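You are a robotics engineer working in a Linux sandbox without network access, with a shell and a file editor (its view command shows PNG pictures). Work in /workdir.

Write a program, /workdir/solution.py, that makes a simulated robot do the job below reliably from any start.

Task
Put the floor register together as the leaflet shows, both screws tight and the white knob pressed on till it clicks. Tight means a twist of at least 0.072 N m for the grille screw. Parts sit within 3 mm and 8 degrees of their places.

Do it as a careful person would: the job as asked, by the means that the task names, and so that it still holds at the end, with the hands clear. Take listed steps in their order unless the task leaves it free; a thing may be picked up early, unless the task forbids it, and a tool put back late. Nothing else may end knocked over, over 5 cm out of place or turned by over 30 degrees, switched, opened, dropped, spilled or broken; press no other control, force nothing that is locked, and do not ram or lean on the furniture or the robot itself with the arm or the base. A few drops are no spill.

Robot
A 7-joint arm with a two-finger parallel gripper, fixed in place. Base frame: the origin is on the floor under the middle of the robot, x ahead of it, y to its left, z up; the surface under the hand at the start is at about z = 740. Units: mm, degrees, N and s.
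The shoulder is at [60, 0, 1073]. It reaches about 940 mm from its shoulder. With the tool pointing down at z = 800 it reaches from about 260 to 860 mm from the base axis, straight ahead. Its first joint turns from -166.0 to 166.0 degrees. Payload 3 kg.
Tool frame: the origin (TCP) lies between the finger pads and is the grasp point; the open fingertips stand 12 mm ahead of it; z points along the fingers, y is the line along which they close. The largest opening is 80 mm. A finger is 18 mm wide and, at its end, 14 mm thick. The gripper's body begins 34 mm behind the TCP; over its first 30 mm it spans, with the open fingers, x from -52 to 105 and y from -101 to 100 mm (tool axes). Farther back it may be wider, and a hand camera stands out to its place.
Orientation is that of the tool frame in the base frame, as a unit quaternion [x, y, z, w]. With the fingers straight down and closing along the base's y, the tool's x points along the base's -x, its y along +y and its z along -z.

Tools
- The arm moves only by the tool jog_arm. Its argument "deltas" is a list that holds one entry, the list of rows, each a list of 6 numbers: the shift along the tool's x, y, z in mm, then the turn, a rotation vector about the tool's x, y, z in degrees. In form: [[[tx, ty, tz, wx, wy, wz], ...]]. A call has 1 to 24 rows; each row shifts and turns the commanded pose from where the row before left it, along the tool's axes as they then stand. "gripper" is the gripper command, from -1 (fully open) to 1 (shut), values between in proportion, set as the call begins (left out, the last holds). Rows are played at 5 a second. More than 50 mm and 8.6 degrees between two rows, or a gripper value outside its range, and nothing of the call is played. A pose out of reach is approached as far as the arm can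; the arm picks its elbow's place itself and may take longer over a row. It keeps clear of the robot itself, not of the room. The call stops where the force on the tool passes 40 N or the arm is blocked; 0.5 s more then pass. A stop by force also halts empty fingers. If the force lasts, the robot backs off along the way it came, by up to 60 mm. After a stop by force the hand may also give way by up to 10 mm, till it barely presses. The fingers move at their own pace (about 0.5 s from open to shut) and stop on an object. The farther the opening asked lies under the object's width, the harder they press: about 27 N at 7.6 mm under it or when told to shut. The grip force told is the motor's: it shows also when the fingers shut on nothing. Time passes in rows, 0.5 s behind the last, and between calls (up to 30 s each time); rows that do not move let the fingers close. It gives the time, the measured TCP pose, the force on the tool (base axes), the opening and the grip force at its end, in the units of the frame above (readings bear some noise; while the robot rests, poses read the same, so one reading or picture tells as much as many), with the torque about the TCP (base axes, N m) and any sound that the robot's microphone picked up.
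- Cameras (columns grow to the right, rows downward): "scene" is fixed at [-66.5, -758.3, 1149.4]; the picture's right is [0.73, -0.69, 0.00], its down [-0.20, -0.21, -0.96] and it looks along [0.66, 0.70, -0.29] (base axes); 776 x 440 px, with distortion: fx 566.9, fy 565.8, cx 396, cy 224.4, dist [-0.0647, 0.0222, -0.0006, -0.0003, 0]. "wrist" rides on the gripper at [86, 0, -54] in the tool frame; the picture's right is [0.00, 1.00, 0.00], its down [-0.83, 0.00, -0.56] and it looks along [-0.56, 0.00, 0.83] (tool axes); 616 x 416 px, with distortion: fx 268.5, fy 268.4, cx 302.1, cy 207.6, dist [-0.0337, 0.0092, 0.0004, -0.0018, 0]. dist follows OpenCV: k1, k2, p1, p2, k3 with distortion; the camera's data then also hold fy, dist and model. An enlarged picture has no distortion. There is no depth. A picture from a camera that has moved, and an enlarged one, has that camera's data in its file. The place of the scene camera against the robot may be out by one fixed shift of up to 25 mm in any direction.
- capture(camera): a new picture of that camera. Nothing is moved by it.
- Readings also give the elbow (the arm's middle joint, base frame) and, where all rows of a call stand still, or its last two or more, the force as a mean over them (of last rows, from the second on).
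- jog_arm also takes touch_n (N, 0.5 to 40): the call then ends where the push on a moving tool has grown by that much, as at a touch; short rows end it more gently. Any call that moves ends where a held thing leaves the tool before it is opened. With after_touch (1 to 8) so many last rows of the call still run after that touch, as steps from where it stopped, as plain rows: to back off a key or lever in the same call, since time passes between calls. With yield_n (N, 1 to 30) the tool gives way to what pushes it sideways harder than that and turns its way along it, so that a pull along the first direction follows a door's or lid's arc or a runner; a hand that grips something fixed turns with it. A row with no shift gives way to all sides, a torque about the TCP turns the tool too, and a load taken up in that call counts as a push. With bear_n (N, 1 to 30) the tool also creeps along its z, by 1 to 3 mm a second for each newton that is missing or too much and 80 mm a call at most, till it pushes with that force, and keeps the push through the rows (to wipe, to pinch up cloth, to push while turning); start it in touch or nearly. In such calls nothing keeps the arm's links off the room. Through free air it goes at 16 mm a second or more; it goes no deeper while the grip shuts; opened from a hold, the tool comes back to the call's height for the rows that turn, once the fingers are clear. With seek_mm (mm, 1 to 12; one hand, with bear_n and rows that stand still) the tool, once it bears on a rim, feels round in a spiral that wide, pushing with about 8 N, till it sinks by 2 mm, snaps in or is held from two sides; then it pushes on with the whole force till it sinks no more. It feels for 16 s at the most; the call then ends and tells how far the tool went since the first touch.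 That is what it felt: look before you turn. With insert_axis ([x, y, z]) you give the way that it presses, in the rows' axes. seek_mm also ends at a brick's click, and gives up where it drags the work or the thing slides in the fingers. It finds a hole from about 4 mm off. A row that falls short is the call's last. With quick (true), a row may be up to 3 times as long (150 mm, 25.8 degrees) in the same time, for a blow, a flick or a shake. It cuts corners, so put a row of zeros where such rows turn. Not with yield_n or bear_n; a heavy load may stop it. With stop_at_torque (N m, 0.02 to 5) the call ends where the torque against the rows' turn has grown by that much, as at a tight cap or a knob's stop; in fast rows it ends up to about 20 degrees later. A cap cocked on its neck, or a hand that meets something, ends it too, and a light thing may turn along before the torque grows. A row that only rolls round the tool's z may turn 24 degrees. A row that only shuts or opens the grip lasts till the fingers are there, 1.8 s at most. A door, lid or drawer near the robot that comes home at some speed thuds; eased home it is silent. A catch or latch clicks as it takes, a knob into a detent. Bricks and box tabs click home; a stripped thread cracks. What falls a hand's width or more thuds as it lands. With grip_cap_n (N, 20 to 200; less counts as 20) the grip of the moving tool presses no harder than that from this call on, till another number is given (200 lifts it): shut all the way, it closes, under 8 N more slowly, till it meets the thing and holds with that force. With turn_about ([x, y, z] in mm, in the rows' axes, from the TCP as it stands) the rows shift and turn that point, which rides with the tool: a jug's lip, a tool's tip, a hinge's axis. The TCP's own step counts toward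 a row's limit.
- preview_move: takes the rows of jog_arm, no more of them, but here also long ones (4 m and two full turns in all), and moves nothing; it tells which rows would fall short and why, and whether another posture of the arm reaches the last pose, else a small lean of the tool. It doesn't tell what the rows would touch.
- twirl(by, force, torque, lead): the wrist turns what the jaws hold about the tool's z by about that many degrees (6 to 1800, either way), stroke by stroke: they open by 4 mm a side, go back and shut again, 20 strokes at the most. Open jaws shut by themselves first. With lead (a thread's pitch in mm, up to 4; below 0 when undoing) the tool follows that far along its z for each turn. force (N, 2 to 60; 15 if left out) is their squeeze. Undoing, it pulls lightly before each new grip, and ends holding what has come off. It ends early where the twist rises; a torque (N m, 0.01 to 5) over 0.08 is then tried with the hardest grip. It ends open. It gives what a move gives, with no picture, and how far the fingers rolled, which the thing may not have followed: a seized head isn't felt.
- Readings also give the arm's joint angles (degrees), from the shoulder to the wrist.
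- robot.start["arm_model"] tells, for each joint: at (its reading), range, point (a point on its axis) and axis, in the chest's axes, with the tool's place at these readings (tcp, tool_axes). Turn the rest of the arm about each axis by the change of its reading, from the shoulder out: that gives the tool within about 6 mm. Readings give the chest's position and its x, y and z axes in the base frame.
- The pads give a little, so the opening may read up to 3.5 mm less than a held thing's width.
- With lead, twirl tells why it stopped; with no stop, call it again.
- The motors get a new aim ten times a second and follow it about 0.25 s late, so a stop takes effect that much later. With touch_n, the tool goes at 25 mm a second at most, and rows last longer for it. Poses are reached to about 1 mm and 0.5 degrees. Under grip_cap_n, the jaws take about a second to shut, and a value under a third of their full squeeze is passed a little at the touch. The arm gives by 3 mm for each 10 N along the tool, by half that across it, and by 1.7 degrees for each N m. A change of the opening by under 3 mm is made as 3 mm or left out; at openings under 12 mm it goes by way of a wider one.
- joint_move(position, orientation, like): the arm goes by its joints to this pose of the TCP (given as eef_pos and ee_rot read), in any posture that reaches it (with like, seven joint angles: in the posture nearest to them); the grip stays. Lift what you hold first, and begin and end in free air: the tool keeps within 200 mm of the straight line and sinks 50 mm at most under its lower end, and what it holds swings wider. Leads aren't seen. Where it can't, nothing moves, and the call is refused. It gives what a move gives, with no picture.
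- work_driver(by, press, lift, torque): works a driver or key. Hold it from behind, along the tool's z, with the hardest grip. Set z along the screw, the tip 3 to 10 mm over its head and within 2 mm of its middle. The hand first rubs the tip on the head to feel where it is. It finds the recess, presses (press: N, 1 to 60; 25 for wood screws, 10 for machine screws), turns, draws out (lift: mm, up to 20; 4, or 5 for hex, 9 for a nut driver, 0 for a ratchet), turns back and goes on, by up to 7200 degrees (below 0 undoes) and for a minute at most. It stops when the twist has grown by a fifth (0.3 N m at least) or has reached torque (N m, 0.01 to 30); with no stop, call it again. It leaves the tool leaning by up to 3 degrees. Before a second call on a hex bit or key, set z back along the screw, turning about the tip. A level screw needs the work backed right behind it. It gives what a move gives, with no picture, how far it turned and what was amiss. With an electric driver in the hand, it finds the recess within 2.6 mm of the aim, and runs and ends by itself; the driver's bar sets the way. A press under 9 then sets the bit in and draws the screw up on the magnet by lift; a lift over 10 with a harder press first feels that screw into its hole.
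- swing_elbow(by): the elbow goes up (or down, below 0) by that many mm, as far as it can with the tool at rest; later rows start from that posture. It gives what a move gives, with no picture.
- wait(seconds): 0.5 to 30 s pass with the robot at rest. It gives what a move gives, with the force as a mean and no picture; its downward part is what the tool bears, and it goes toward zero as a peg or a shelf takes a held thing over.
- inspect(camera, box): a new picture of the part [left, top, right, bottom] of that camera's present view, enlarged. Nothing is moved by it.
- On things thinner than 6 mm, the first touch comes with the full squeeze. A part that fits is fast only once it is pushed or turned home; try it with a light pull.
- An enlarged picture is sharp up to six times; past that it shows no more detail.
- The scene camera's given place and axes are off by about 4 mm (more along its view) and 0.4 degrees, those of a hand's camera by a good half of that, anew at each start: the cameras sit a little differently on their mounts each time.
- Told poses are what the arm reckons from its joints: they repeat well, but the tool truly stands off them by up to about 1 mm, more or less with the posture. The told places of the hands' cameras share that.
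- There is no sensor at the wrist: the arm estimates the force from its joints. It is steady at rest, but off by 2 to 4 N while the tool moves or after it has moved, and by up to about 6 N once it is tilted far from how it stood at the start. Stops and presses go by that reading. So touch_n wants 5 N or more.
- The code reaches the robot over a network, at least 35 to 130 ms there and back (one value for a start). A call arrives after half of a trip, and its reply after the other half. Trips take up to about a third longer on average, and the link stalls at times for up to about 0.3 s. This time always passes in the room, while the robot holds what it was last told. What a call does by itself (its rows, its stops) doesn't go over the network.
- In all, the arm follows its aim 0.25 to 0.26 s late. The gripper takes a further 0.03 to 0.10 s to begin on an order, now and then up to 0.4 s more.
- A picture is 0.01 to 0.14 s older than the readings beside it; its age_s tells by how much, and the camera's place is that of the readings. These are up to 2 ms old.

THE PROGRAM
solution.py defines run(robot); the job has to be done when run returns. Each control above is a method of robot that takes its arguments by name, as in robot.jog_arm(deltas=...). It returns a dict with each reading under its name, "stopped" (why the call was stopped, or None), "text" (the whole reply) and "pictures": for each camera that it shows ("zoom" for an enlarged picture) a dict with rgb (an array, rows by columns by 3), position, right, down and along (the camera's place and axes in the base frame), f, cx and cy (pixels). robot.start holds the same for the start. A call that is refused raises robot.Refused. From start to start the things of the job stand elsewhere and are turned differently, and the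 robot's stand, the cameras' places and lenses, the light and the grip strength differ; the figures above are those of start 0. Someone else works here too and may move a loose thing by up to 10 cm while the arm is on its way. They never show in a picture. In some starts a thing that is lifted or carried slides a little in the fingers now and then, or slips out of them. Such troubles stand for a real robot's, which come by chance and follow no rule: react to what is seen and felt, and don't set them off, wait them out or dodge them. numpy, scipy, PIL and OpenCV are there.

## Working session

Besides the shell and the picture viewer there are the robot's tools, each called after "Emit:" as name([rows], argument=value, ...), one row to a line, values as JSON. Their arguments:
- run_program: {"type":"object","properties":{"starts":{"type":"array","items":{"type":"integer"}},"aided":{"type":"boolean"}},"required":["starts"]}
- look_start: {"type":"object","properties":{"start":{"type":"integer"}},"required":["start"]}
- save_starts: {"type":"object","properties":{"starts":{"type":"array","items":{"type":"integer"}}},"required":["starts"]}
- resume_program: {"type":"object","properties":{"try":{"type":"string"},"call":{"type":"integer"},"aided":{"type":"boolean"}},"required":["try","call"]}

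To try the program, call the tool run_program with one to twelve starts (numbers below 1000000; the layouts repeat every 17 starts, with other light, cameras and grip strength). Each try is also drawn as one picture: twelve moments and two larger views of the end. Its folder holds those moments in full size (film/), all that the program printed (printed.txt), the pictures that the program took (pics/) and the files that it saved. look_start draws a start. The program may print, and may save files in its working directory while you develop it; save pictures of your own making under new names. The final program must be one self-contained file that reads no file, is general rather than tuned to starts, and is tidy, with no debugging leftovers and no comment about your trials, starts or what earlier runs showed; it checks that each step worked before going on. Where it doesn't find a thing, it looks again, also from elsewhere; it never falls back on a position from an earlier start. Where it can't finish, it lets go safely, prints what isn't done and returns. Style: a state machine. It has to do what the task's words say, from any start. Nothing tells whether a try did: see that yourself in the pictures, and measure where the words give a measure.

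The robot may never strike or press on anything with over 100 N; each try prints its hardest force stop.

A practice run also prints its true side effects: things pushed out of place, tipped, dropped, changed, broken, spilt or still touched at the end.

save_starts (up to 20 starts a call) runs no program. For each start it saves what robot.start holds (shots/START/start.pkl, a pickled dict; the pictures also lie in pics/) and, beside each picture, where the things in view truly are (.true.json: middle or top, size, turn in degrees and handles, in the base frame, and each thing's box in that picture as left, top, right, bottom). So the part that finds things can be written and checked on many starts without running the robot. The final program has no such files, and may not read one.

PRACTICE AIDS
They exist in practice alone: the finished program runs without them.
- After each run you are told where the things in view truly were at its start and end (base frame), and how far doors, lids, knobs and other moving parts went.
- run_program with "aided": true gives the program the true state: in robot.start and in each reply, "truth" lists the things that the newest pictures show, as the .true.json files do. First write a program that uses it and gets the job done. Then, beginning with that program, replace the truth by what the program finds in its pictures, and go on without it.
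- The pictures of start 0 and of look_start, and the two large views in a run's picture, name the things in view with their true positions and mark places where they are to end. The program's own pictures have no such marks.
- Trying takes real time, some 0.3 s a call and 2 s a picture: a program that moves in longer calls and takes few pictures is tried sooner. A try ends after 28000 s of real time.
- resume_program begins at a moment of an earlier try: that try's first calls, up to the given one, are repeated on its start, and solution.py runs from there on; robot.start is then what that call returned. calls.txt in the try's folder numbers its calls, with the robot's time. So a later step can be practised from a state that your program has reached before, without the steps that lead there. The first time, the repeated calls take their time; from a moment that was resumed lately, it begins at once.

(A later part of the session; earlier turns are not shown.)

```bash
cd /workdir; ls; wc -l dev/p*.py; cat dev/p0_base.py dev/p1_vision.py
```

```text
dev
dev_bak1
dev_bak2
dev_bak3
dev_bak4
pics
runs
shots
solution.py
start0
tmp
   128 dev/p0_base.py
   354 dev/p1_vision.py
   118 dev/p2_parts.py
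   292 dev/p3_arm.py
   591 dev/p4_job.py
   238 dev/p5_steps.py
   284 dev/p6_screws.py
   204 dev/p7_driver.py
   173 dev/p9_run.py
  2382 total
"""Assembles a floor register: louvers, tie bar, grille, two screws and the slide knob.

All lengths are mm and all angles degrees. Poses are 4x4 matrices; a part's pose has its origin
under the part's middle and x along the register's length.
"""
import collections
import contextlib
import functools
import itertools
import math
from typing import NamedTuple

import cv2
import numpy as np
from scipy.spatial.transform import Rotation

TABLE = 740.0
UP = np.array([0.0, 0.0, 1.0])


class Trouble(Exception):
    """A step went wrong in a way that a fresh look may mend."""


class OutOfReach(Trouble):
    """The arm fell short of a pose."""


# ---------------------------------------------------------------- geometry

def unit(v):
    v = np.asarray(v, float)
    return v / np.maximum(np.linalg.norm(v, axis=-1, keepdims=True), 1e-9)


def wrap(angle, period=360.0):
    return (angle + period / 2) % period - period / 2


def turn(vector):
    """Rotation matrix of a rotation vector."""
    return cv2.Rodrigues(np.radians(np.asarray(vector, float)))[0]


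def turn_vector(rot):
    return Rotation.from_matrix(rot).as_rotvec(degrees=True)


def turn_z(angle):
    return turn([0, 0, angle])


def turn_onto(a, b):
    """The shortest rotation that takes direction a to direction b."""
    a, b = unit(a), unit(b)
    axis = np.cross(a, b)
    if np.linalg.norm(axis) < 1e-8:
        axis = np.cross(a, [0.6, 0.8, 0.0])
    return turn(unit(axis) * angle_between(a, b))


def angle_between(a, b):
    return math.degrees(math.acos(np.clip(unit(a) @ unit(b), -1, 1)))


def heading(v):
    return math.degrees(math.atan2(v[1], v[0]))


def make_pose(position, rot=None):
    pose = np.eye(4)
    pose[:3, 3] = position
    if rot is not None:
        pose[:3, :3] = rot
    return pose


def flat_pose(x, y, yaw, z=TABLE):
    return make_pose([x, y, z], turn_z(yaw))


def inverse(pose):
    return make_pose(-pose[:3, :3].T @ pose[:3, 3], pose[:3, :3].T)


def apply(pose, points):
    return np.asarray(points, float) @ pose[:3, :3].T + pose[:3, 3]


def shifted(pose, shift):
    return make_pose(pose[:3, 3] + shift, pose[:3, :3])


def raised(pose, height):
    return shifted(pose, height * UP)


def nudged(pose, step):
    """The pose after a shift and a turn, both in its own axes."""
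    return pose @ make_pose(step[:3], turn(step[3:6]))


def offset(pose, other):
    """The step that nudges pose to other."""
    relative = inverse(pose) @ other
    return np.r_[relative[:3, 3], turn_vector(relative[:3, :3])]


def yaw_of(pose):
    return heading(pose[:3, 0])


def meeting(rays, near):
    """The point nearest to all (origin, direction) rays; near settles what they leave open."""
    across = [np.eye(3) - np.outer(ray, ray) for _, ray in rays]
    return np.linalg.solve(sum(across) + 1e-3 * np.eye(3),
                           sum(a @ eye for a, (eye, _) in zip(across, rays)) + 1e-3 * near)


def hand_down(yaw, tilt=0.0, roll=0.0):
    """Fingers down, the camera looking toward yaw; tilt lifts the fingers that way."""
    return turn_z(yaw) @ turn([0, -tilt, 0]) @ turn([roll, 0, 0]) @ np.diag([-1.0, 1.0, -1.0])


def hand_yaw(pose):
    """The hand's yaw, unwrapped as the last joint reaches it."""
    middle = heading(pose[:3, 3]) + 45
    return middle + wrap(heading(pose[:3, 1]) - 90 - middle)


# ---------------------------------------------------------------- seeing

def box(x, y, z):
    """Corners of a box; each argument is a range, or a half width about zero."""
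    spans = [s if isinstance(s, tuple) else (-s, s) for s in (x, y, z)]
    return np.array([[a, b, c] for a in spans[0] for b in spans[1] for c in spans[2]], float)


def drum(axis, profile, middle=(0, 0, 0), sides=24):
    """Corners of a round convex solid along an axis (0 to 2), from (place, radius) pairs."""
    angles = np.linspace(0, 2 * np.pi, sides, endpoint=False)
    rings = [np.stack([np.full(sides, float(at)), r * np.cos(angles), r * np.sin(angles)], 1)
             for at, r in profile]
    return np.roll(np.concatenate(rings), axis, 1) + middle


def box_gaps(corners, points):
    """How far points lie from a box; below zero inside it."""
    beyond = np.abs(points - corners.mean(0)) - np.ptp(corners, axis=0) / 2
    return np.linalg.norm(np.maximum(beyond, 0), axis=-1) + np.minimum(beyond.max(-1), 0)


def sample(image, pixels):
    pixels = np.asarray(pixels, np.float32)
    grid = pixels.reshape(len(pixels), -1, 2)
    return cv2.remap(image, grid, None, cv2.INTER_LINEAR,
                     borderMode=cv2.BORDER_REPLICATE).reshape(pixels.shape[:-1])


def depth_in(polygon, pixels):
    """How far pixels lie inside a convex polygon; below zero outside."""
    sides = unit(np.roll(polygon, -1, 0) - polygon)
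    away = pixels[:, None] - polygon
    return (sides[:, 0] * away[..., 1] - sides[:, 1] * away[..., 0]).min(1)


class Lens:
    """A camera at a pose whose axes are right, down and along."""

    def __init__(self, shot, pose):
        self.pose = pose
        self.focal = np.array([shot["f"], shot.get("fy", shot["f"])], float)
        self.centre = np.array([shot["cx"], shot["cy"]], float) - 0.5
        self.bend = np.array(shot.get("dist", np.zeros(5)), float)
        self.size = np.array(shot["rgb"].shape[1::-1])

    @property
    def eye(self):
        return self.pose[:3, 3]

    def bent(self, flat):
        k1, k2, p1, p2, k3 = self.bend
        x, y = flat[..., 0], flat[..., 1]
        r2 = np.minimum(x * x + y * y, 4.0)
        swell = 1 + r2 * (k1 + r2 * (k2 + r2 * k3))
        return np.stack([x * swell + 2 * p1 * x * y + p2 * (r2 + 2 * x * x),
                         y * swell + 2 * p2 * x * y + p1 * (r2 + 2 * y * y)], -1)

    def flatten(self, points):
        local = apply(inverse(self.pose), points)
        return local[..., :2] / np.maximum(local[..., 2:], 1.0)

    def project(self, points):
        return self.bent(self.flatten(points)) * self.focal + self.centre

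    def ray(self, pixel):
        seen = flat = (np.asarray(pixel, float) - self.centre) / self.focal
        for _ in range(5):
            flat = flat + seen - self.bent(flat)
        return unit(self.pose[:3, :3] @ np.r_[flat, 1.0])

    def on_level(self, pixel, z):
        ray = self.ray(pixel)
        return self.eye + ray * (z - self.eye[2]) / ray[2]

    def shows(self, pixels, margin=3):
        return np.all((pixels > margin) & (pixels < self.size - 1 - margin), -1)

    def pixels_per_mm(self, point):
        return self.focal[0] / max(apply(inverse(self.pose), point)[2], 20.0)


class Picture(Lens):
    """A picture, with maps ("tones") in each of which one material is near 1 and wood near 0."""

    # Weights of the red-to-green and green-to-blue hues, and the lowest level.
    TONES = {"copper": (4.0, 0.0, -0.2), "red": (1.8, -1.3, -0.2), "brass": (-2.2, 2.0, -0.2),
             "pale": (-1.5, -4.5, -0.5), "sallow": (1.5, 4.5, -0.2)}

    def __init__(self, shot, pose, tint=(0.0, 0.0), hiders=()):
        super().__init__(shot, pose)
        self.logs = np.log(cv2.GaussianBlur(shot["rgb"].astype(np.float32), (0, 0), 0.7) + 6)
        self.tint = tint
        self.hiders = list(hiders)
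        self.tones = {}

    def hues(self):
        return self.logs[..., 0] - self.logs[..., 1], self.logs[..., 1] - self.logs[..., 2]

    def tone(self, name):
        if name not in self.tones:
            if name in ("dark", "steel", "bright"):
                light = np.exp(self.logs).mean(2)
                level = (1 - light / np.percentile(light, 80)) * (-2.5 if name == "bright" else 1.2)
                level = np.clip(level, -0.4, 1.2)
            elif name == "black":
                level = self.tone("dark") - np.clip(self.tone("dark"), 0, 1) * np.clip(
                    cv2.GaussianBlur(self.tone("copper"), (0, 0), 1), 0, 1)
            elif name == "shade":
                level = -1.2 * self.logs.mean(2)
            elif name == "white":
                level = 2.2 * self.logs[..., 2]
            else:
                *weights, lowest = self.TONES[name]
                level = np.clip(sum(weight * (hue - base) for weight, hue, base
                                    in zip(weights, self.hues(), self.tint)), lowest, 1.2)
                if name == "pale":
                    level = np.minimum(level, np.maximum(2 * (0.75 - self.tone("dark")), -0.1))
            self.tones[name] = level.astype(np.float32)
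        return self.tones[name]

    def speck(self, tone, point, reach, areas):
        """The middle pixel of the patch of a tone, of such an area, that is nearest the point."""
        scale = self.pixels_per_mm(point)
        patches = cv2.GaussianBlur(self.tone(tone), (0, 0), 0.4 * scale) * self.free_mask([]) > 0.7
        _, _, stats, middles = cv2.connectedComponentsWithStats(patches.astype(np.uint8))
        found = [(np.linalg.norm(middle - self.project(point)) / scale, tuple(middle))
                 for middle, area in zip(middles[1:], stats[1:, cv2.CC_STAT_AREA] / scale ** 2)
                 if areas[0] < area < areas[1]]
        return np.array(min(found)[1]) if found and min(found)[0] < reach else None

    def hull(self, points):
        flat = self.flatten(points)
        order = cv2.convexHull(flat.astype(np.float32), returnPoints=False)[:, 0]
        return flat[order], order

    def hidden(self, points, solids, margin):
        """Which points fall within so many pixels of the solids' images."""
        flat = self.flatten(points)
        hidden = np.zeros(len(flat), bool)
        for solid in solids:
            hidden |= depth_in(self.hull(solid)[0], flat) > -margin / self.focal[0]
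        return hidden

    def free_mask(self, hiders):
        mask = np.ones(self.size[::-1], np.float32)
        for solid in self.hiders + list(hiders):
            ring = solid[self.hull(solid)[1]]
            corners = self.project(np.linspace(ring, np.roll(ring, -1, 0), 6, axis=1))
            cv2.fillPoly(mask, [np.clip(corners, -9000, 9000).reshape(-1, 2).astype(np.int32)], 0.0)
        return mask


class Shape:
    """A part as convex solids, each with its tone (None where a solid only hides others)."""

    def __init__(self, *solids, sharp=None):
        self.solids = solids
        self.sharp = sharp
        self.corners = np.concatenate([corners for _, corners in solids])
        self.middle = (self.corners.min(0) + self.corners.max(0)) / 2

    def placed(self, pose):
        return [apply(pose, corners) for _, corners in self.solids]

    def outline(self, picture, pose, hiders):
        """Per tone: points of the visible outline (part's axes), their pixels and normals."""
        placed = self.placed(pose)
        for index, (tone, corners) in enumerate(self.solids):
            if tone is None:
                continue
            ring = corners[picture.hull(placed[index])[1]]
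            ring = np.r_[ring, ring[:1]]
            lengths = np.linalg.norm(np.diff(picture.flatten(apply(pose, ring)), axis=0), axis=1)
            run = np.r_[0, np.cumsum(np.minimum(lengths * picture.focal[0], 1500))]
            marks = np.arange(1.0, run[-1] - 0.3, max(3.0, run[-1] / 400))
            if len(marks) < 4:
                continue
            points, ahead = (np.stack([np.interp(at, run, ring[:, k]) for k in range(3)], 1)
                             for at in (marks, marks + 0.2))
            world = apply(pose, points)
            pixels = picture.project(world)
            along = unit(picture.project(apply(pose, ahead)) - pixels)
            keep = picture.shows(pixels) & ~picture.hidden(world, picture.hiders + hiders, 3)
            keep &= ~picture.hidden(world, placed[:index] + placed[index + 1:], 1)
            if self.sharp:
                keep &= self.sharp(points)
            if keep.any():
                yield tone, points[keep], pixels[keep], along[keep, ::-1] * [1, -1]


def find_edges(tone, pixels, normals, reach, blur):
    """Along each normal: where the tone falls most, and by how much."""
    pitch = max(0.5, blur / 2)
    span = int(math.ceil(reach / pitch))
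    steps = np.arange(-span - 4, span + 5) * pitch
    levels = sample(tone, pixels[:, None] + steps[:, None] * normals[:, None])
    falls = (levels[:, 1:-5] + levels[:, 2:-4] - levels[:, 4:-2] - levels[:, 5:-1]) / 2
    steps = steps[3:-3]
    best = 1 + np.argmax((falls * (1 - 0.4 * (steps / steps[-1]) ** 2))[:, 1:-1], 1)
    before, peak, after = (falls[np.arange(len(falls)), best + k] for k in (-1, 0, 1))
    nudge = np.clip((after - before) / np.maximum(2 * (2 * peak - before - after), 1e-6), -1, 1)
    return steps[best] + nudge * pitch, peak


class Fit(NamedTuple):
    pose: np.ndarray
    score: float
    count: int


def fit_shape(shape, pictures, guess, spread, reach, hiders=(), slack=0.4):
    """Moves a shape until its outline lies on the pictures' edges.

    spread tells how far each of the six coordinates may be off the guess (0: not at all), reach
    how far the edges are sought. The score is the share of the outline that meets an edge.
    """
    spread = np.array(spread, float)
    free = np.flatnonzero(spread)
    step = np.zeros(6)
    met = np.zeros(0)
    for share in (1, 1, 0.6, 0.4, 0.25, 0.15, 0, 0):
        pose = nudged(guess, step)
        probes = [nudged(guess, step + 0.01 * np.eye(6)[k]) for k in free]
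        rows = []
        for picture in pictures:
            scale = picture.pixels_per_mm(apply(pose, shape.middle))
            close = max(1.0, slack * scale)
            near = max(2 * close, share * reach * scale)
            for tone, points, pixels, normals in shape.outline(picture, pose, list(hiders)):
                gaps, falls = find_edges(picture.tone(tone), pixels, normals, near,
                                         max(near / 6, min(close, 2.0)))
                slopes = [((picture.project(apply(probe, points)) - pixels) * normals).sum(1) * 100
                          for probe in probes]
                rows.append(np.column_stack([gaps / close, falls, np.full(len(gaps), near / close)]
                                            + [slope / close for slope in slopes]))
        if not rows:
            return Fit(guess, 0.0, 0)
        rows = np.concatenate(rows)
        gaps, falls, near, slopes = rows[:, 0], rows[:, 1], rows[:, 2], rows[:, 3:]
        trust = np.clip(falls / 0.3 - 0.2, 0, 1) * 200 / max(len(gaps), 50)
        change = np.zeros(len(free))
        for width in (0.6, 0.4, 0.25, 0.25):
            weights = trust / (1 + ((gaps - slopes @ change) / (near * width)) ** 2) ** 2
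            stiff = spread[free] ** -2
            change = np.linalg.solve((slopes.T * weights) @ slopes + np.diag(stiff),
                                     slopes.T @ (weights * gaps) - stiff * step[free])
        step[free] += change
        met = (np.abs(gaps - slopes @ change) < 1) & (falls > 0.12)
    return Fit(nudged(guess, step), float(met.mean()), len(met))


def best_fit(fits):
    return max(fits, key=lambda fit: fit.score, default=Fit(None, 0.0, 0))


def carve(pictures, tone, points, widest, hiders):
    """Those of the points that have the tone in every picture, in a patch no wider than widest."""
    middle = points.mean(0)
    for picture in pictures:
        level = picture.tone(tone)
        size = int(widest * picture.pixels_per_mm(middle))
        level = level - np.maximum(cv2.morphologyEx(level, cv2.MORPH_OPEN, np.ones((size, size))), 0)
        toned = cv2.dilate(level, np.ones((3, 3))) * picture.free_mask(hiders) > 0.55
        pixels = picture.project(points)
        shown = picture.shows(pixels)
        columns, rows = np.rint(pixels[shown]).astype(int).T
        points = points[shown][toned[rows, columns]]
    return points


def line_through(points, radius, length, chance):
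    """The ends of the stretch of line that most points lie near, and which points these are."""
    first, second = points[chance.integers(len(points), size=(2, 400))][:, :, None]
    away, along = points - (first + second) / 2, unit(second - first + 0.1)
    near = (np.linalg.norm(np.cross(away, along), axis=-1) < radius) & (
        np.abs((away * along).sum(-1)) < 0.6 * length)
    near = near[near.sum(1).argmax()]
    middle = points[near].mean(0)
    along = np.linalg.svd(points[near] - middle, full_matrices=False)[2][0]
    return middle + np.outer(np.percentile((points[near] - middle) @ along, (1, 99)), along), near


def outline_contrast(shape, pictures, spots, rot):
    """For each spot: how much darker a shape of flat polygons is just inside than just outside."""
    pairs = []
    for _, corners in shape.solids:
        edge = np.concatenate(np.linspace(corners, np.roll(corners, -1, 0), 4)[:-1])
        inward = 8 * unit(corners.mean(0) - edge)
        pairs.append(np.stack([edge + inward, edge - inward], 1))
    points = spots[:, None, None] + np.concatenate(pairs) @ rot.T
    total, count = 0.0, 20.0
    for picture in pictures:
        pixels = picture.project(points)
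        seen = np.all((sample(picture.free_mask([]), pixels) > 0.99) & picture.shows(pixels), -1)
        shades = sample(cv2.GaussianBlur(picture.tone("shade"), (0, 0), 1.5), pixels)
        total = total + (np.clip(shades[..., 0] - shades[..., 1], -0.4, 0.4) * seen).sum(1)
        count = count + seen.sum(1)
    return total / count


class Plan:
    """Pictures laid flat on a level rectangle: area is a pose, half its half sizes."""

    def __init__(self, pictures, area, half, pitch, hiders=()):
        self.pictures, self.area, self.pitch = pictures, area, pitch
        axes = [np.arange(-h, h + pitch / 2, pitch) for h in half]
        self.grid = apply(area, np.stack(np.meshgrid(*axes, [0.0]), -1)[:, :, 0])
        self.pixels = [picture.project(self.grid) for picture in pictures]
        self.weights = np.array([
            (sample(picture.free_mask(hiders), pixels) > 0.99) * picture.shows(pixels, 1)
            * unit(picture.eye - self.grid)[..., 2] ** 4 * picture.pixels_per_mm(area[:3, 3])
            for picture, pixels in zip(pictures, self.pixels)])
        self.seen = self.weights.max(0) > 0

    def lay(self, images):
        layers = np.array([sample(image, pixels) for image, pixels in zip(images, self.pixels)])
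        return np.take_along_axis(layers, self.weights.argmax(0)[None], 0)[0] * self.seen

    def stencil(self, solids, yaw, band):
        """A kernel: the mean inside the solids less that in a band round them."""
        flats = [(corners @ turn_z(yaw).T)[:, :2] / self.pitch for corners in solids]
        half = (np.abs(np.concatenate(flats)).max(0) + band / self.pitch).astype(int) + 2
        inside = np.zeros(2 * half[::-1] + 1, np.uint8)
        for flat in flats:
            cv2.fillConvexPoly(inside, cv2.convexHull(((flat + half) * 8).astype(np.int32)), 1, shift=3)
        gap = cv2.distanceTransform(1 - inside, cv2.DIST_L2, 3) * self.pitch
        around = (gap > self.pitch) & (gap <= self.pitch + band)
        return (inside / inside.sum() - around / around.sum()).astype(np.float32)

    def search(self, shape, yaws, band, apart, most, least):
        """The best matches of a shape lying flat, as (pose of the level, score)."""
        names = sorted({tone for tone, _ in shape.solids if tone})
        tones = {name: np.clip(self.lay([p.tone(name) for p in self.pictures]), -0.3, 1)
                 for name in names}
        best = np.full(self.seen.shape, -1.0, np.float32)
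        best_yaw = np.zeros(self.seen.shape)
        for yaw in yaws:
            score = np.min([
                cv2.filter2D(tones[name], -1, borderType=cv2.BORDER_CONSTANT, kernel=self.stencil(
                    [corners for tone, corners in shape.solids if tone == name], yaw, band))
                for name in names], 0)
            best_yaw[score > best] = yaw
            best = np.maximum(best, score)
        matches = []
        while len(matches) < most and best.max() > least:
            row, column = np.unravel_index(best.argmax(), best.shape)
            pose = flat_pose(*self.grid[row, column, :2], yaw_of(self.area) + best_yaw[row, column])
            matches.append((pose, float(best[row, column])))
            cv2.ellipse(best, (int(column), int(row)), (np.ones(2) * apart / self.pitch).astype(int),
                        best_yaw[row, column], 0, 360, -1.0, -1)
        return matches
```

```bash
cd /workdir; cat dev/p2_parts.py dev/p3_arm.py
```

```text
# ---------------------------------------------------------------- the parts

def both_sides(tone, corners, axis):
    return (tone, corners), (tone, corners * np.where(np.arange(3) == axis, -1, 1))


RIM_HEIGHT = 56.0
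FRAME = Shape(("dark", box(153, 55, (0, 55.2))), ("dark", box(173, 14, (53, 55.2))),
              sharp=lambda points: points[:, 2] > 52.5)
FRAME_RIM = Shape(*[("black", corners) for _, corners in FRAME.solids], sharp=FRAME.sharp)
FRAME_WALLS = Shape(*both_sides("dark", box(153, (46, 55), (0, RIM_HEIGHT)), 1),
                    *both_sides("dark", box((145, 153), 55, (0, RIM_HEIGHT)), 0))
LOUVER = Shape(("brass", drum(1, [(-51, 2.6), (51, 2.6)], (-17.1, 0, 2.5))),
               ("pale", box((-15, 20), 44.2, (0, 1.2))), (None, box(8.5, 6.5, (0, 21))))
BLADE = Shape(("pale", box(17.5, 44.2, (0, 1.2))))
ROD = Shape(LOUVER.solids[0], LOUVER.solids[2])
BAR = Shape(("red", box(138, 2, (1, 19))), ("red", box(7.5, 2, (18, 42.7))),
            ("red", box(2.5, 2, (42, 54))))
BAR_BACK = Shape(*BAR.solids, sharp=lambda points: points[:, 2] > 17)
STEM = Shape(("red", box(3, 2, (42, 53))), sharp=lambda points: points[:, 2] > 44)
GRILLE = Shape(*both_sides("copper", box(174.5, (47, 68.8), (7, 11)), 1),
               *both_sides("copper", box(146, (47, 50), (2, 11)), 1),
               *both_sides("copper", box((143.8, 174.5), 68.8, (7, 11)), 0),
               *both_sides("copper", box(31, (4.1, 11), (8, 11)), 1),
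               *both_sides("copper", box((30, 146), 5.3, (6.5, 11)), 0),
               *both_sides("copper", box((30.2, 34), 47, (7, 11)), 0))
GRILLE_RIM = Shape(("copper", box(174.3, 68.7, (7, 11))))
KNOB = Shape(("pale", drum(2, [(17.8, 8.05), (18, 8)])))
KNOB_FOOT = Shape(("pale", drum(2, [(0, 9.6), (14, 9.6)], sides=48)),
                  sharp=lambda points: points[:, 2] < 0.2)
KNOB_BODY = Shape(("white", drum(2, [(0, 9.95), (14.2, 10), (18, 7.6)], sides=48)))
# A screw's origin is the middle of its head; x runs toward its tip.
SCREW = Shape(("brass", drum(0, [(-2, 3.5), (-0.8, 4.4), (2, 4.4)])),
              ("brass", drum(0, [(2, 2.3), (16.9, 2.3), (18, 1.7)])))
HEAD = Shape(SCREW.solids[0])
CROWN = Shape(SCREW.solids[0], sharp=lambda points: points[:, 0] < 0)
HOLE = Shape(("shade", drum(2, [(-0.55, 3.0), (-0.5, 3.0)])))
SCREW_LIE = (0, 0, 4.4, 0, 9, 0)
# The driver's origin is the point of its axis where it is gripped; x runs toward its tip.
DRIVER = Shape(("brass", drum(0, [(-25, 5.1), (-22, 12.2), (-17, 16), (-10, 16.2)])),
               ("dark", drum(0, [(-10, 16.2), (27, 16.5), (53.5, 11.6)])),
               ("brass", drum(0, [(53.5, 11.6), (71, 12.8), (76, 10)])),
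               ("steel", drum(0, [(76, 2.7), (173.5, 2.7), (178.5, 0.8)])))
DRIVER_LIE = (0, 0, 16.2, 0, 1.8, 0)
DRIVER_CAPS = Shape(DRIVER.solids[0], DRIVER.solids[2],
                    sharp=lambda points: np.abs(points[:, 0] - 22) > 32.5)
BIT = Shape((None, drum(0, [(-100, 2.7), (-16, 2.7)])),
            ("shade", drum(0, [(-15, 2.95), (-8, 2.95), (0, 0.4)])))
TIPS = {"screw": 18.0, "driver": 178.5, "knob": 0.0}
BLOCK = Shape(("sallow", box(45, 18, (0, 19))))
# The leaflet is known by the four drawings in its lower row; its origin is under its front edge.
LEAFLET_LEAN = make_pose([0, 0, 0], turn([-26.7, 0, 0]))
LEAFLET = Shape(*[("shade", apply(LEAFLET_LEAN, [[x, 0, up] for x, up in drawing])) for drawing in (
    ((-195, 62), (-112, 38), (-103, 68), (-186, 89)), ((-99, 12), (2, 12), (2, 74), (-99, 97)),
    ((9, 76), (88, 50), (99, 80), (18, 101)), ((107, 52), (197, 52), (197, 88), (107, 88)))])


def fingertips(width):
    """The rounded ends of both fingers, in the tool's axes."""
    side = [(8.5, -9), (8.5, 8), (7.6, 11.1), (5.6, 12.3), (3, 12.5)]
    tip = np.array([[s * x, y, z] for x, z in side for s in (1, -1)
                    for y in (width / 2, width / 2 + 11)])
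    return [tip, tip * [1, -1, 1]]


def finger_solids(width):
    """All of the fingers that can hide something from the wrist camera."""
    pad = box(9, (width / 2, width / 2 + 15), (-10, 12.5))
    shank = box(11, (width / 2, width / 2 + 27), (-36, -9))
    return [solid * [1, side, 1] for solid in (pad, shank) for side in (1, -1)]


def skin(corners, pitch):
    """Points all over the faces of a box."""
    low, high = corners.min(0), corners.max(0)
    counts = np.ceil((high - low) / pitch).astype(int) + 1
    shares = np.stack(np.meshgrid(*[np.linspace(0, 1, n) for n in counts]), -1).reshape(-1, 3)
    return low + shares[np.any((shares == 0) | (shares == 1), 1)] * (high - low)


@functools.lru_cache(maxsize=None)
def hand_skin(width):
    """Points over the fingers, the gripper's body, its plug, the camera and the wrist."""
    inner = width / 2
    finger = np.concatenate([skin(box(6, (inner, inner + 14), (9, 12.5)), 4),
                             skin(box(8.5, (inner, inner + 14), (-9, 10)), 4),
                             skin(box(10, (inner + 2, inner + 19), (-20, -9)), 6),
                             skin(box(11, (inner + 2, inner + 27), (-34, -20)), 7)])
    return np.concatenate([finger, finger * [1, -1, 1],
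                           skin(box(22, 101, (-48, -34)), 8), skin(box(27, 101, (-68, -48)), 12),
                           skin(box(32, 101, (-130, -68)), 16),
                           skin(box((-52, -32), 20, (-95, -46)), 10),
                           skin(box((68, 108), 20, (-80, -37)), 10),
                           skin(box((32, 70), 20, (-90, -55)), 14),
                           skin(box(55, 55, (-290, -130)), 28)])


# The room that each kind of thing takes, as boxes in its own axes.
BULK = {
    "frame": [box(153, 55, (0, RIM_HEIGHT)), box(173, 14, (0, RIM_HEIGHT)),
              box(115, 75, (0, 12)), box(175, 30, (0, 12))],
    "leaflet": [box(212, (-2, 120), (0, 300))],
    "wall": [box((-900, -585), (30, 200), (0, 1200))],
    "grille": [box(175, 69, (0, 11))],
    "tie bar": [box(138, 2, (0, 20)), box(8, 2, (0, 54))],
    "stand": [box(122, 20, (0, 18))],
    "driver": [box((-24, 81), 17, 17), box((81, 180), 4, 4)],
    "louver": [box((-20, -14), 51, (0, 5.2)), box((-15, 20), 44.5, (0, 1.5)), box(8, 6, (0, 21))],
    "knob": [box(10, 10, (0, 18))],
    "block": [box(46, 19, (0, 19))],
    "screw": [box((-2, 18), 4.5, 4.5)],
    "head": [box(5, 5, (0, 9))],
}
BULK["fitted louver"] = BULK["louver"]
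TABLE_TOP = box((-575, 555), (-272, 395), 999)
HOLLOWS = {"frame": box(150, 49, 500), "grille": box(30, 47, 500)}


# ---------------------------------------------------------------- arm and camera

def way(start, goal, step, turn_step=8.0, fewest=0.5):
    """Poses from start to goal; the hand turns the way that its last joint allows."""
    swing = hand_yaw(goal) - hand_yaw(start)
    if np.linalg.norm(offset(start, goal)[3:]) < 30:
        swing = wrap(swing)
    lean = turn_vector(start[:3, :3].T @ turn_z(-swing) @ goal[:3, :3])
    shift = goal[:3, 3] - start[:3, 3]
    count = math.ceil(max(np.linalg.norm(shift) / step, math.hypot(swing, np.linalg.norm(lean))
                          * (1.4 if abs(swing) > 5 < np.linalg.norm(lean) else 1) / turn_step, fewest))
    return [make_pose(start[:3, 3] + shift * share,
                      turn_z(swing * share) @ start[:3, :3] @ turn(lean * share))
            for share in np.arange(1, count + 1) / count]


class Arm:
    """Moves the tool. pose is where it stands, aim where it was last sent."""

    def __init__(self, robot):
        self.robot = robot
        self.sounds = []
        self.caution = 1.0
        self.take(robot.start)
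        self.aim = self.pose
        self.wrist_range = robot.start["arm_model"]["range"][6]
        chest = np.array(robot.start["chest position"], float)
        self.shoulder = chest + robot.start["arm_model"]["point"][1] @ np.array(
            robot.start["chest axes"], float)

    def take(self, reply):
        self.reply = reply
        self.pose = make_pose(reply["eef_pos"], Rotation.from_quat(reply["ee_rot"]).as_matrix())
        self.width = float(reply["grip_width"])
        if reply.get("heard"):
            self.sounds.append(str(reply["heard"]))

    @property
    def height(self):
        return self.pose[2, 3] - TABLE

    def strain(self, pose):
        """0 for a pose that is easy to reach; above 1 for one that is likely out of reach."""
        fingers = pose[:3, 2]
        back = self.shoulder - (pose[:3, 3] - 207 * fingers)
        back -= 88 * unit(back - (back @ fingers) * fingers)
        stretch = np.linalg.norm(back)
        twist = abs(hand_yaw(pose) - heading(pose[:3, 3]) - 45)
        slope = math.acos(min(1, (stretch ** 2 + 48200) / (786 * stretch))) + math.asin(back[2] / stretch)
        bend = math.degrees(slope + math.atan2(-fingers[:2] @ unit(back[:2]), -fingers[2]))
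        return self.caution * max(0, (stretch - 670) / 44, (300 - stretch) / 80, (twist - 125) / 31,
                                  (bend - 98) / 27)

    def play(self, poses, **options):
        """Runs through the poses and tells why it stopped early, or None."""
        for first in range(0, len(poses), 24):
            chunk = [self.aim] + poses[first:first + 24]
            rows = [offset(a, b).tolist() for a, b in zip(chunk, chunk[1:])]
            self.take(self.robot.jog_arm(deltas=[rows], **options))
            self.aim = chunk[-1]
            if self.reply["stopped"]:
                self.aim = self.pose
                return self.reply["stopped"]
        return None

    def rest(self, seconds=0.5):
        self.take(self.robot.wait(seconds=seconds))

    def go(self, *goals, step=40.0, turn_step=8.0, **options):
        """Through free air to the goals, one after the other."""
        poses = [self.aim]
        for goal in goals:
            poses += way(poses[-1], goal, step, turn_step)
        stopped = self.play(poses[1:] + poses[-1:] * 2, **options)
        if stopped:
            raise Trouble(f"the arm stopped: {stopped}")
        miss = offset(self.pose, self.aim)
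        if np.linalg.norm(miss[:3]) > 5 or np.linalg.norm(miss[3:]) > 2.5:
            self.aim = self.pose
            if np.linalg.norm(miss[:3]) > 15 or np.linalg.norm(miss[3:]) > 5:
                raise OutOfReach("the arm did not reach its pose")

    def settle(self, goal, within=(0.7, 0.5, 0.8), tries=4, **options):
        """Goes to a near goal and corrects until the readings agree with it."""
        self.go(goal, step=10, **options)
        for _ in range(tries):
            miss = offset(self.pose, goal)
            if np.all(np.abs(miss[:3]) < within) and np.linalg.norm(miss[3:]) < 0.4:
                break
            self.go(nudged(self.aim, miss), step=10, **options)

    def feel(self, shift, force=8.0, step=1.5):
        """Moves by shift unless the tool meets something; tells whether it did."""
        stopped = self.play(way(self.aim, shifted(self.aim, shift), step), touch_n=force)
        if stopped and self.slipped():
            raise Trouble(f"the arm stopped: {stopped}")
        return bool(stopped)

    def slipped(self):
        return "left the tool" in str(self.reply["stopped"])

    def do(self, control, **options):
        """Runs a control that moves the arm by itself, and gives what it told."""
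        self.take(getattr(self.robot, control)(**options))
        self.aim = self.pose
        return self.reply["text"]

    def unwind(self):
        """Rolls the hand until its last joint is well clear of its stops."""
        excess = self.reply["joint angles"][6] - np.mean(self.wrist_range)
        roll = np.clip(excess, -100, 100) - excess
        self.play([nudged(self.aim, [0, 0, 0, 0, 0, roll * share])
                   for share in (0.2, 0.4, 0.6, 0.8, 1, 1, 1)])

    def rise(self, height, step=12.0):
        self.go(raised(self.aim, height), step=step)

    def grip(self, width):
        self.play([self.aim] * 3, gripper=float(np.clip(1 - width / 40, -1, 1)))
        return self.width


class Camera:
    """The wrist camera. mount is its pose in the tool's axes."""

    def __init__(self, robot, arm):
        self.robot, self.arm = robot, arm
        self.shot = robot.start["pictures"]["wrist"]
        self.mount = inverse(arm.pose) @ self.told_pose(self.shot)
        self.roll = np.eye(3)
        self.tint = (0.0, 0.0)

    @staticmethod
    def told_pose(shot):
        axes = np.stack([shot["right"], shot["down"], shot["along"]], 1)
        return make_pose(shot["position"], Rotation.from_matrix(axes).as_matrix())

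    def shoot(self, points):
        """The whole view, or an enlarged part of it that holds the points."""
        if points is not None:
            lens = Lens(self.shot, self.arm.pose @ self.mount)
            pixels = np.clip(lens.project(points), 0, lens.size)
            low, high = pixels.min(0), pixels.max(0)
            size = lens.size * max(1 / 6, np.max((high - low) / lens.size))
            corner = np.clip((low + high - size) / 2, 0, lens.size - size)
            if size[0] < 0.9 * lens.size[0]:
                window = [int(v) for v in np.r_[corner, corner + size]]
                return self.robot.inspect(camera="wrist", box=window), "zoom"
        return self.robot.capture(camera="wrist"), "wrist"

    def take(self, points=None):
        self.arm.rest()
        reply, name = self.shoot(points)
        shot, hand = reply["pictures"][name], self.arm.pose
        pose = make_pose(apply(hand, self.mount[:3, 3]), self.told_pose(shot)[:3, :3] @ self.roll)
        return Picture(shot, pose, self.tint,
                       [apply(hand, solid) for solid in finger_solids(self.arm.width)])

    def calibrate(self, least):
        """Finds the camera's place on the hand from the open fingertips; tells whether it did."""
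        width, mount = self.arm.width, self.mount
        picture = self.take(apply(self.arm.pose, box(14, width / 2 + 12, (-9, 17))))
        picture.pose, picture.hiders = np.eye(4), []

        def near_pads(points):
            points = apply(mount, points)
            return (np.abs(points[:, 1]) < width / 2 + 8) & (points[:, 2] > -6)

        tips = Shape(*[("dark", apply(inverse(mount), tip)) for tip in fingertips(width)],
                     sharp=near_pads)
        fit = fit_shape(tips, [picture], np.eye(4), (3, 3, 4, 0, 0, 0.3), 4, slack=0.25)
        if fit.score > least:
            self.mount = mount @ inverse(fit.pose)
            self.roll = self.roll @ fit.pose[:3, :3].T
        return fit.score > least

    def vantage(self, target, distance, yaw, elevation):
        """The hand's pose from which the camera looks at the target."""
        ahead = angle_between(self.mount[:3, 2], UP)
        rot = hand_down(yaw, 90 - ahead - elevation)
        return make_pose(target - rot @ (self.mount[:3, 3] + distance * self.mount[:3, 2]), rot)


# ---------------------------------------------------------------- the bench

class Thing:
    def __init__(self, kind, pose):
        self.kind, self.pose = kind, pose

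    @property
    def place(self):
        return self.pose[:3, 3]

    def boxes(self):
        pose = self.pose @ LEAFLET_LEAN if self.kind == "leaflet" else self.pose
        return [(pose, corners) for corners in BULK[self.kind]]

    def solids(self, margin=0.0):
        return [apply(pose, corners + margin * np.sign(corners - corners.mean(0)))
                for pose, corners in self.boxes()]

    def gaps(self, points):
        return np.min([box_gaps(corners, apply(inverse(pose), points))
                       for pose, corners in self.boxes()], 0)

    def distance(self, points, hollow=False):
        """The least distance of the points from this thing; below zero inside it."""
        gaps = self.gaps(points)
        if hollow and self.kind in HOLLOWS:
            gaps = np.maximum(gaps, -box_gaps(HOLLOWS[self.kind], apply(inverse(self.pose), points)))
        return float(gaps.min())


class Bench:
    """What is known to stand on the table. pose lies under the frame, y away from the robot."""

    def __init__(self, pose):
        self.pose = pose
        self.things = [Thing("wall", pose)]

    def at(self, x, y, z=0.0):
        return apply(self.pose, [x, y, z])

    def bears(self, points):
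        """Which points lie over the table."""
        return box_gaps(TABLE_TOP, apply(inverse(self.pose), points)) < 0

    def all(self, kind):
        return [thing for thing in self.things if thing.kind == kind]

    def add(self, kind, pose):
        self.things.append(Thing(kind, pose))
        return self.things[-1]

    def forget(self, *things):
        self.things = [thing for thing in self.things if thing not in things]

    def hiders(self, but=(), margin=0.0):
        return [solid for thing in self.things if thing not in but and thing.kind != "wall"
                for solid in thing.solids(margin)]

    def hides(self, point, eye):
        """Whether the register or the leaflet stands in the line of sight to a point outside it."""
        sights = [thing.gaps(np.linspace(point, eye, 60)) for thing in self.things
                  if thing.kind in ("frame", "grille", "leaflet")]
        return any(gaps[0] > 0 and gaps.min() < min(gaps[0] - 1, 6) for gaps in sights)

    def level_under(self, point):
        """The height of the surface that a small thing at this point rests on."""
        level = TABLE
        for solid in self.hiders(self.all("screw")):
            outline = cv2.convexHull(solid[:, :2].astype(np.float32))[:, 0]
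            if solid[:, 2].max() < point[2] - 1 and depth_in(outline, point[None, :2])[0] > -3:
                level = max(level, solid[:, 2].max())
        return level

    def room(self, hand, width, but=(), load=(), spare=0.0):
        """The free room round the hand and its load, 40 at most; spare lifts fingers and load."""
        local = hand_skin(2 * math.ceil(width / 2))
        points = apply(hand, local)
        fingers = local[:, 2] > -15
        points[fingers, 2] += spare
        room = min(40.0, points[~fingers, 2].min() - TABLE)
        if len(load):
            points = np.r_[points, apply(hand, load) + spare * UP]
            room = min(room, points[:, 2].min() - TABLE)
        for thing in self.things:
            if thing not in but:
                corners = np.concatenate(thing.solids())
                reach = max(room, 0)
                near = points[np.all((points > corners.min(0) - reach) & (points < corners.max(0) + reach), 1)]
                if len(near):
                    room = min(room, thing.distance(near, hollow=True))
        return room

    def way_round(self, start, goal, margin):
        """The corners of a short way that keeps from over the register as far as it can."""
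        ends = apply(inverse(self.pose), [start, goal])[:, :2]
        half = np.array([175, 69]) + margin
        posts = [[x, -half[1]] for x in (-half[0], half[0], *ends[:, 0])] + [half, half * [-1, 1]]

        def cost(corners):
            points = np.linspace(corners[:-1], corners[1:], 40)
            over = np.all(np.abs(points) < half - 1, -1).mean(0)
            return np.linalg.norm(np.diff(corners, axis=0), axis=1) @ (1 + 5 * over) + 20 * len(corners)

        corners = min((np.array([ends[0], *via, ends[1]]) for count in (0, 1, 2)
                       for via in itertools.permutations(posts, count)
                       if count < 2 or min(via[0][1], via[1][1]) < 0), key=cost)
        return np.array([self.at(x, y)[:2] for x, y in corners])
```

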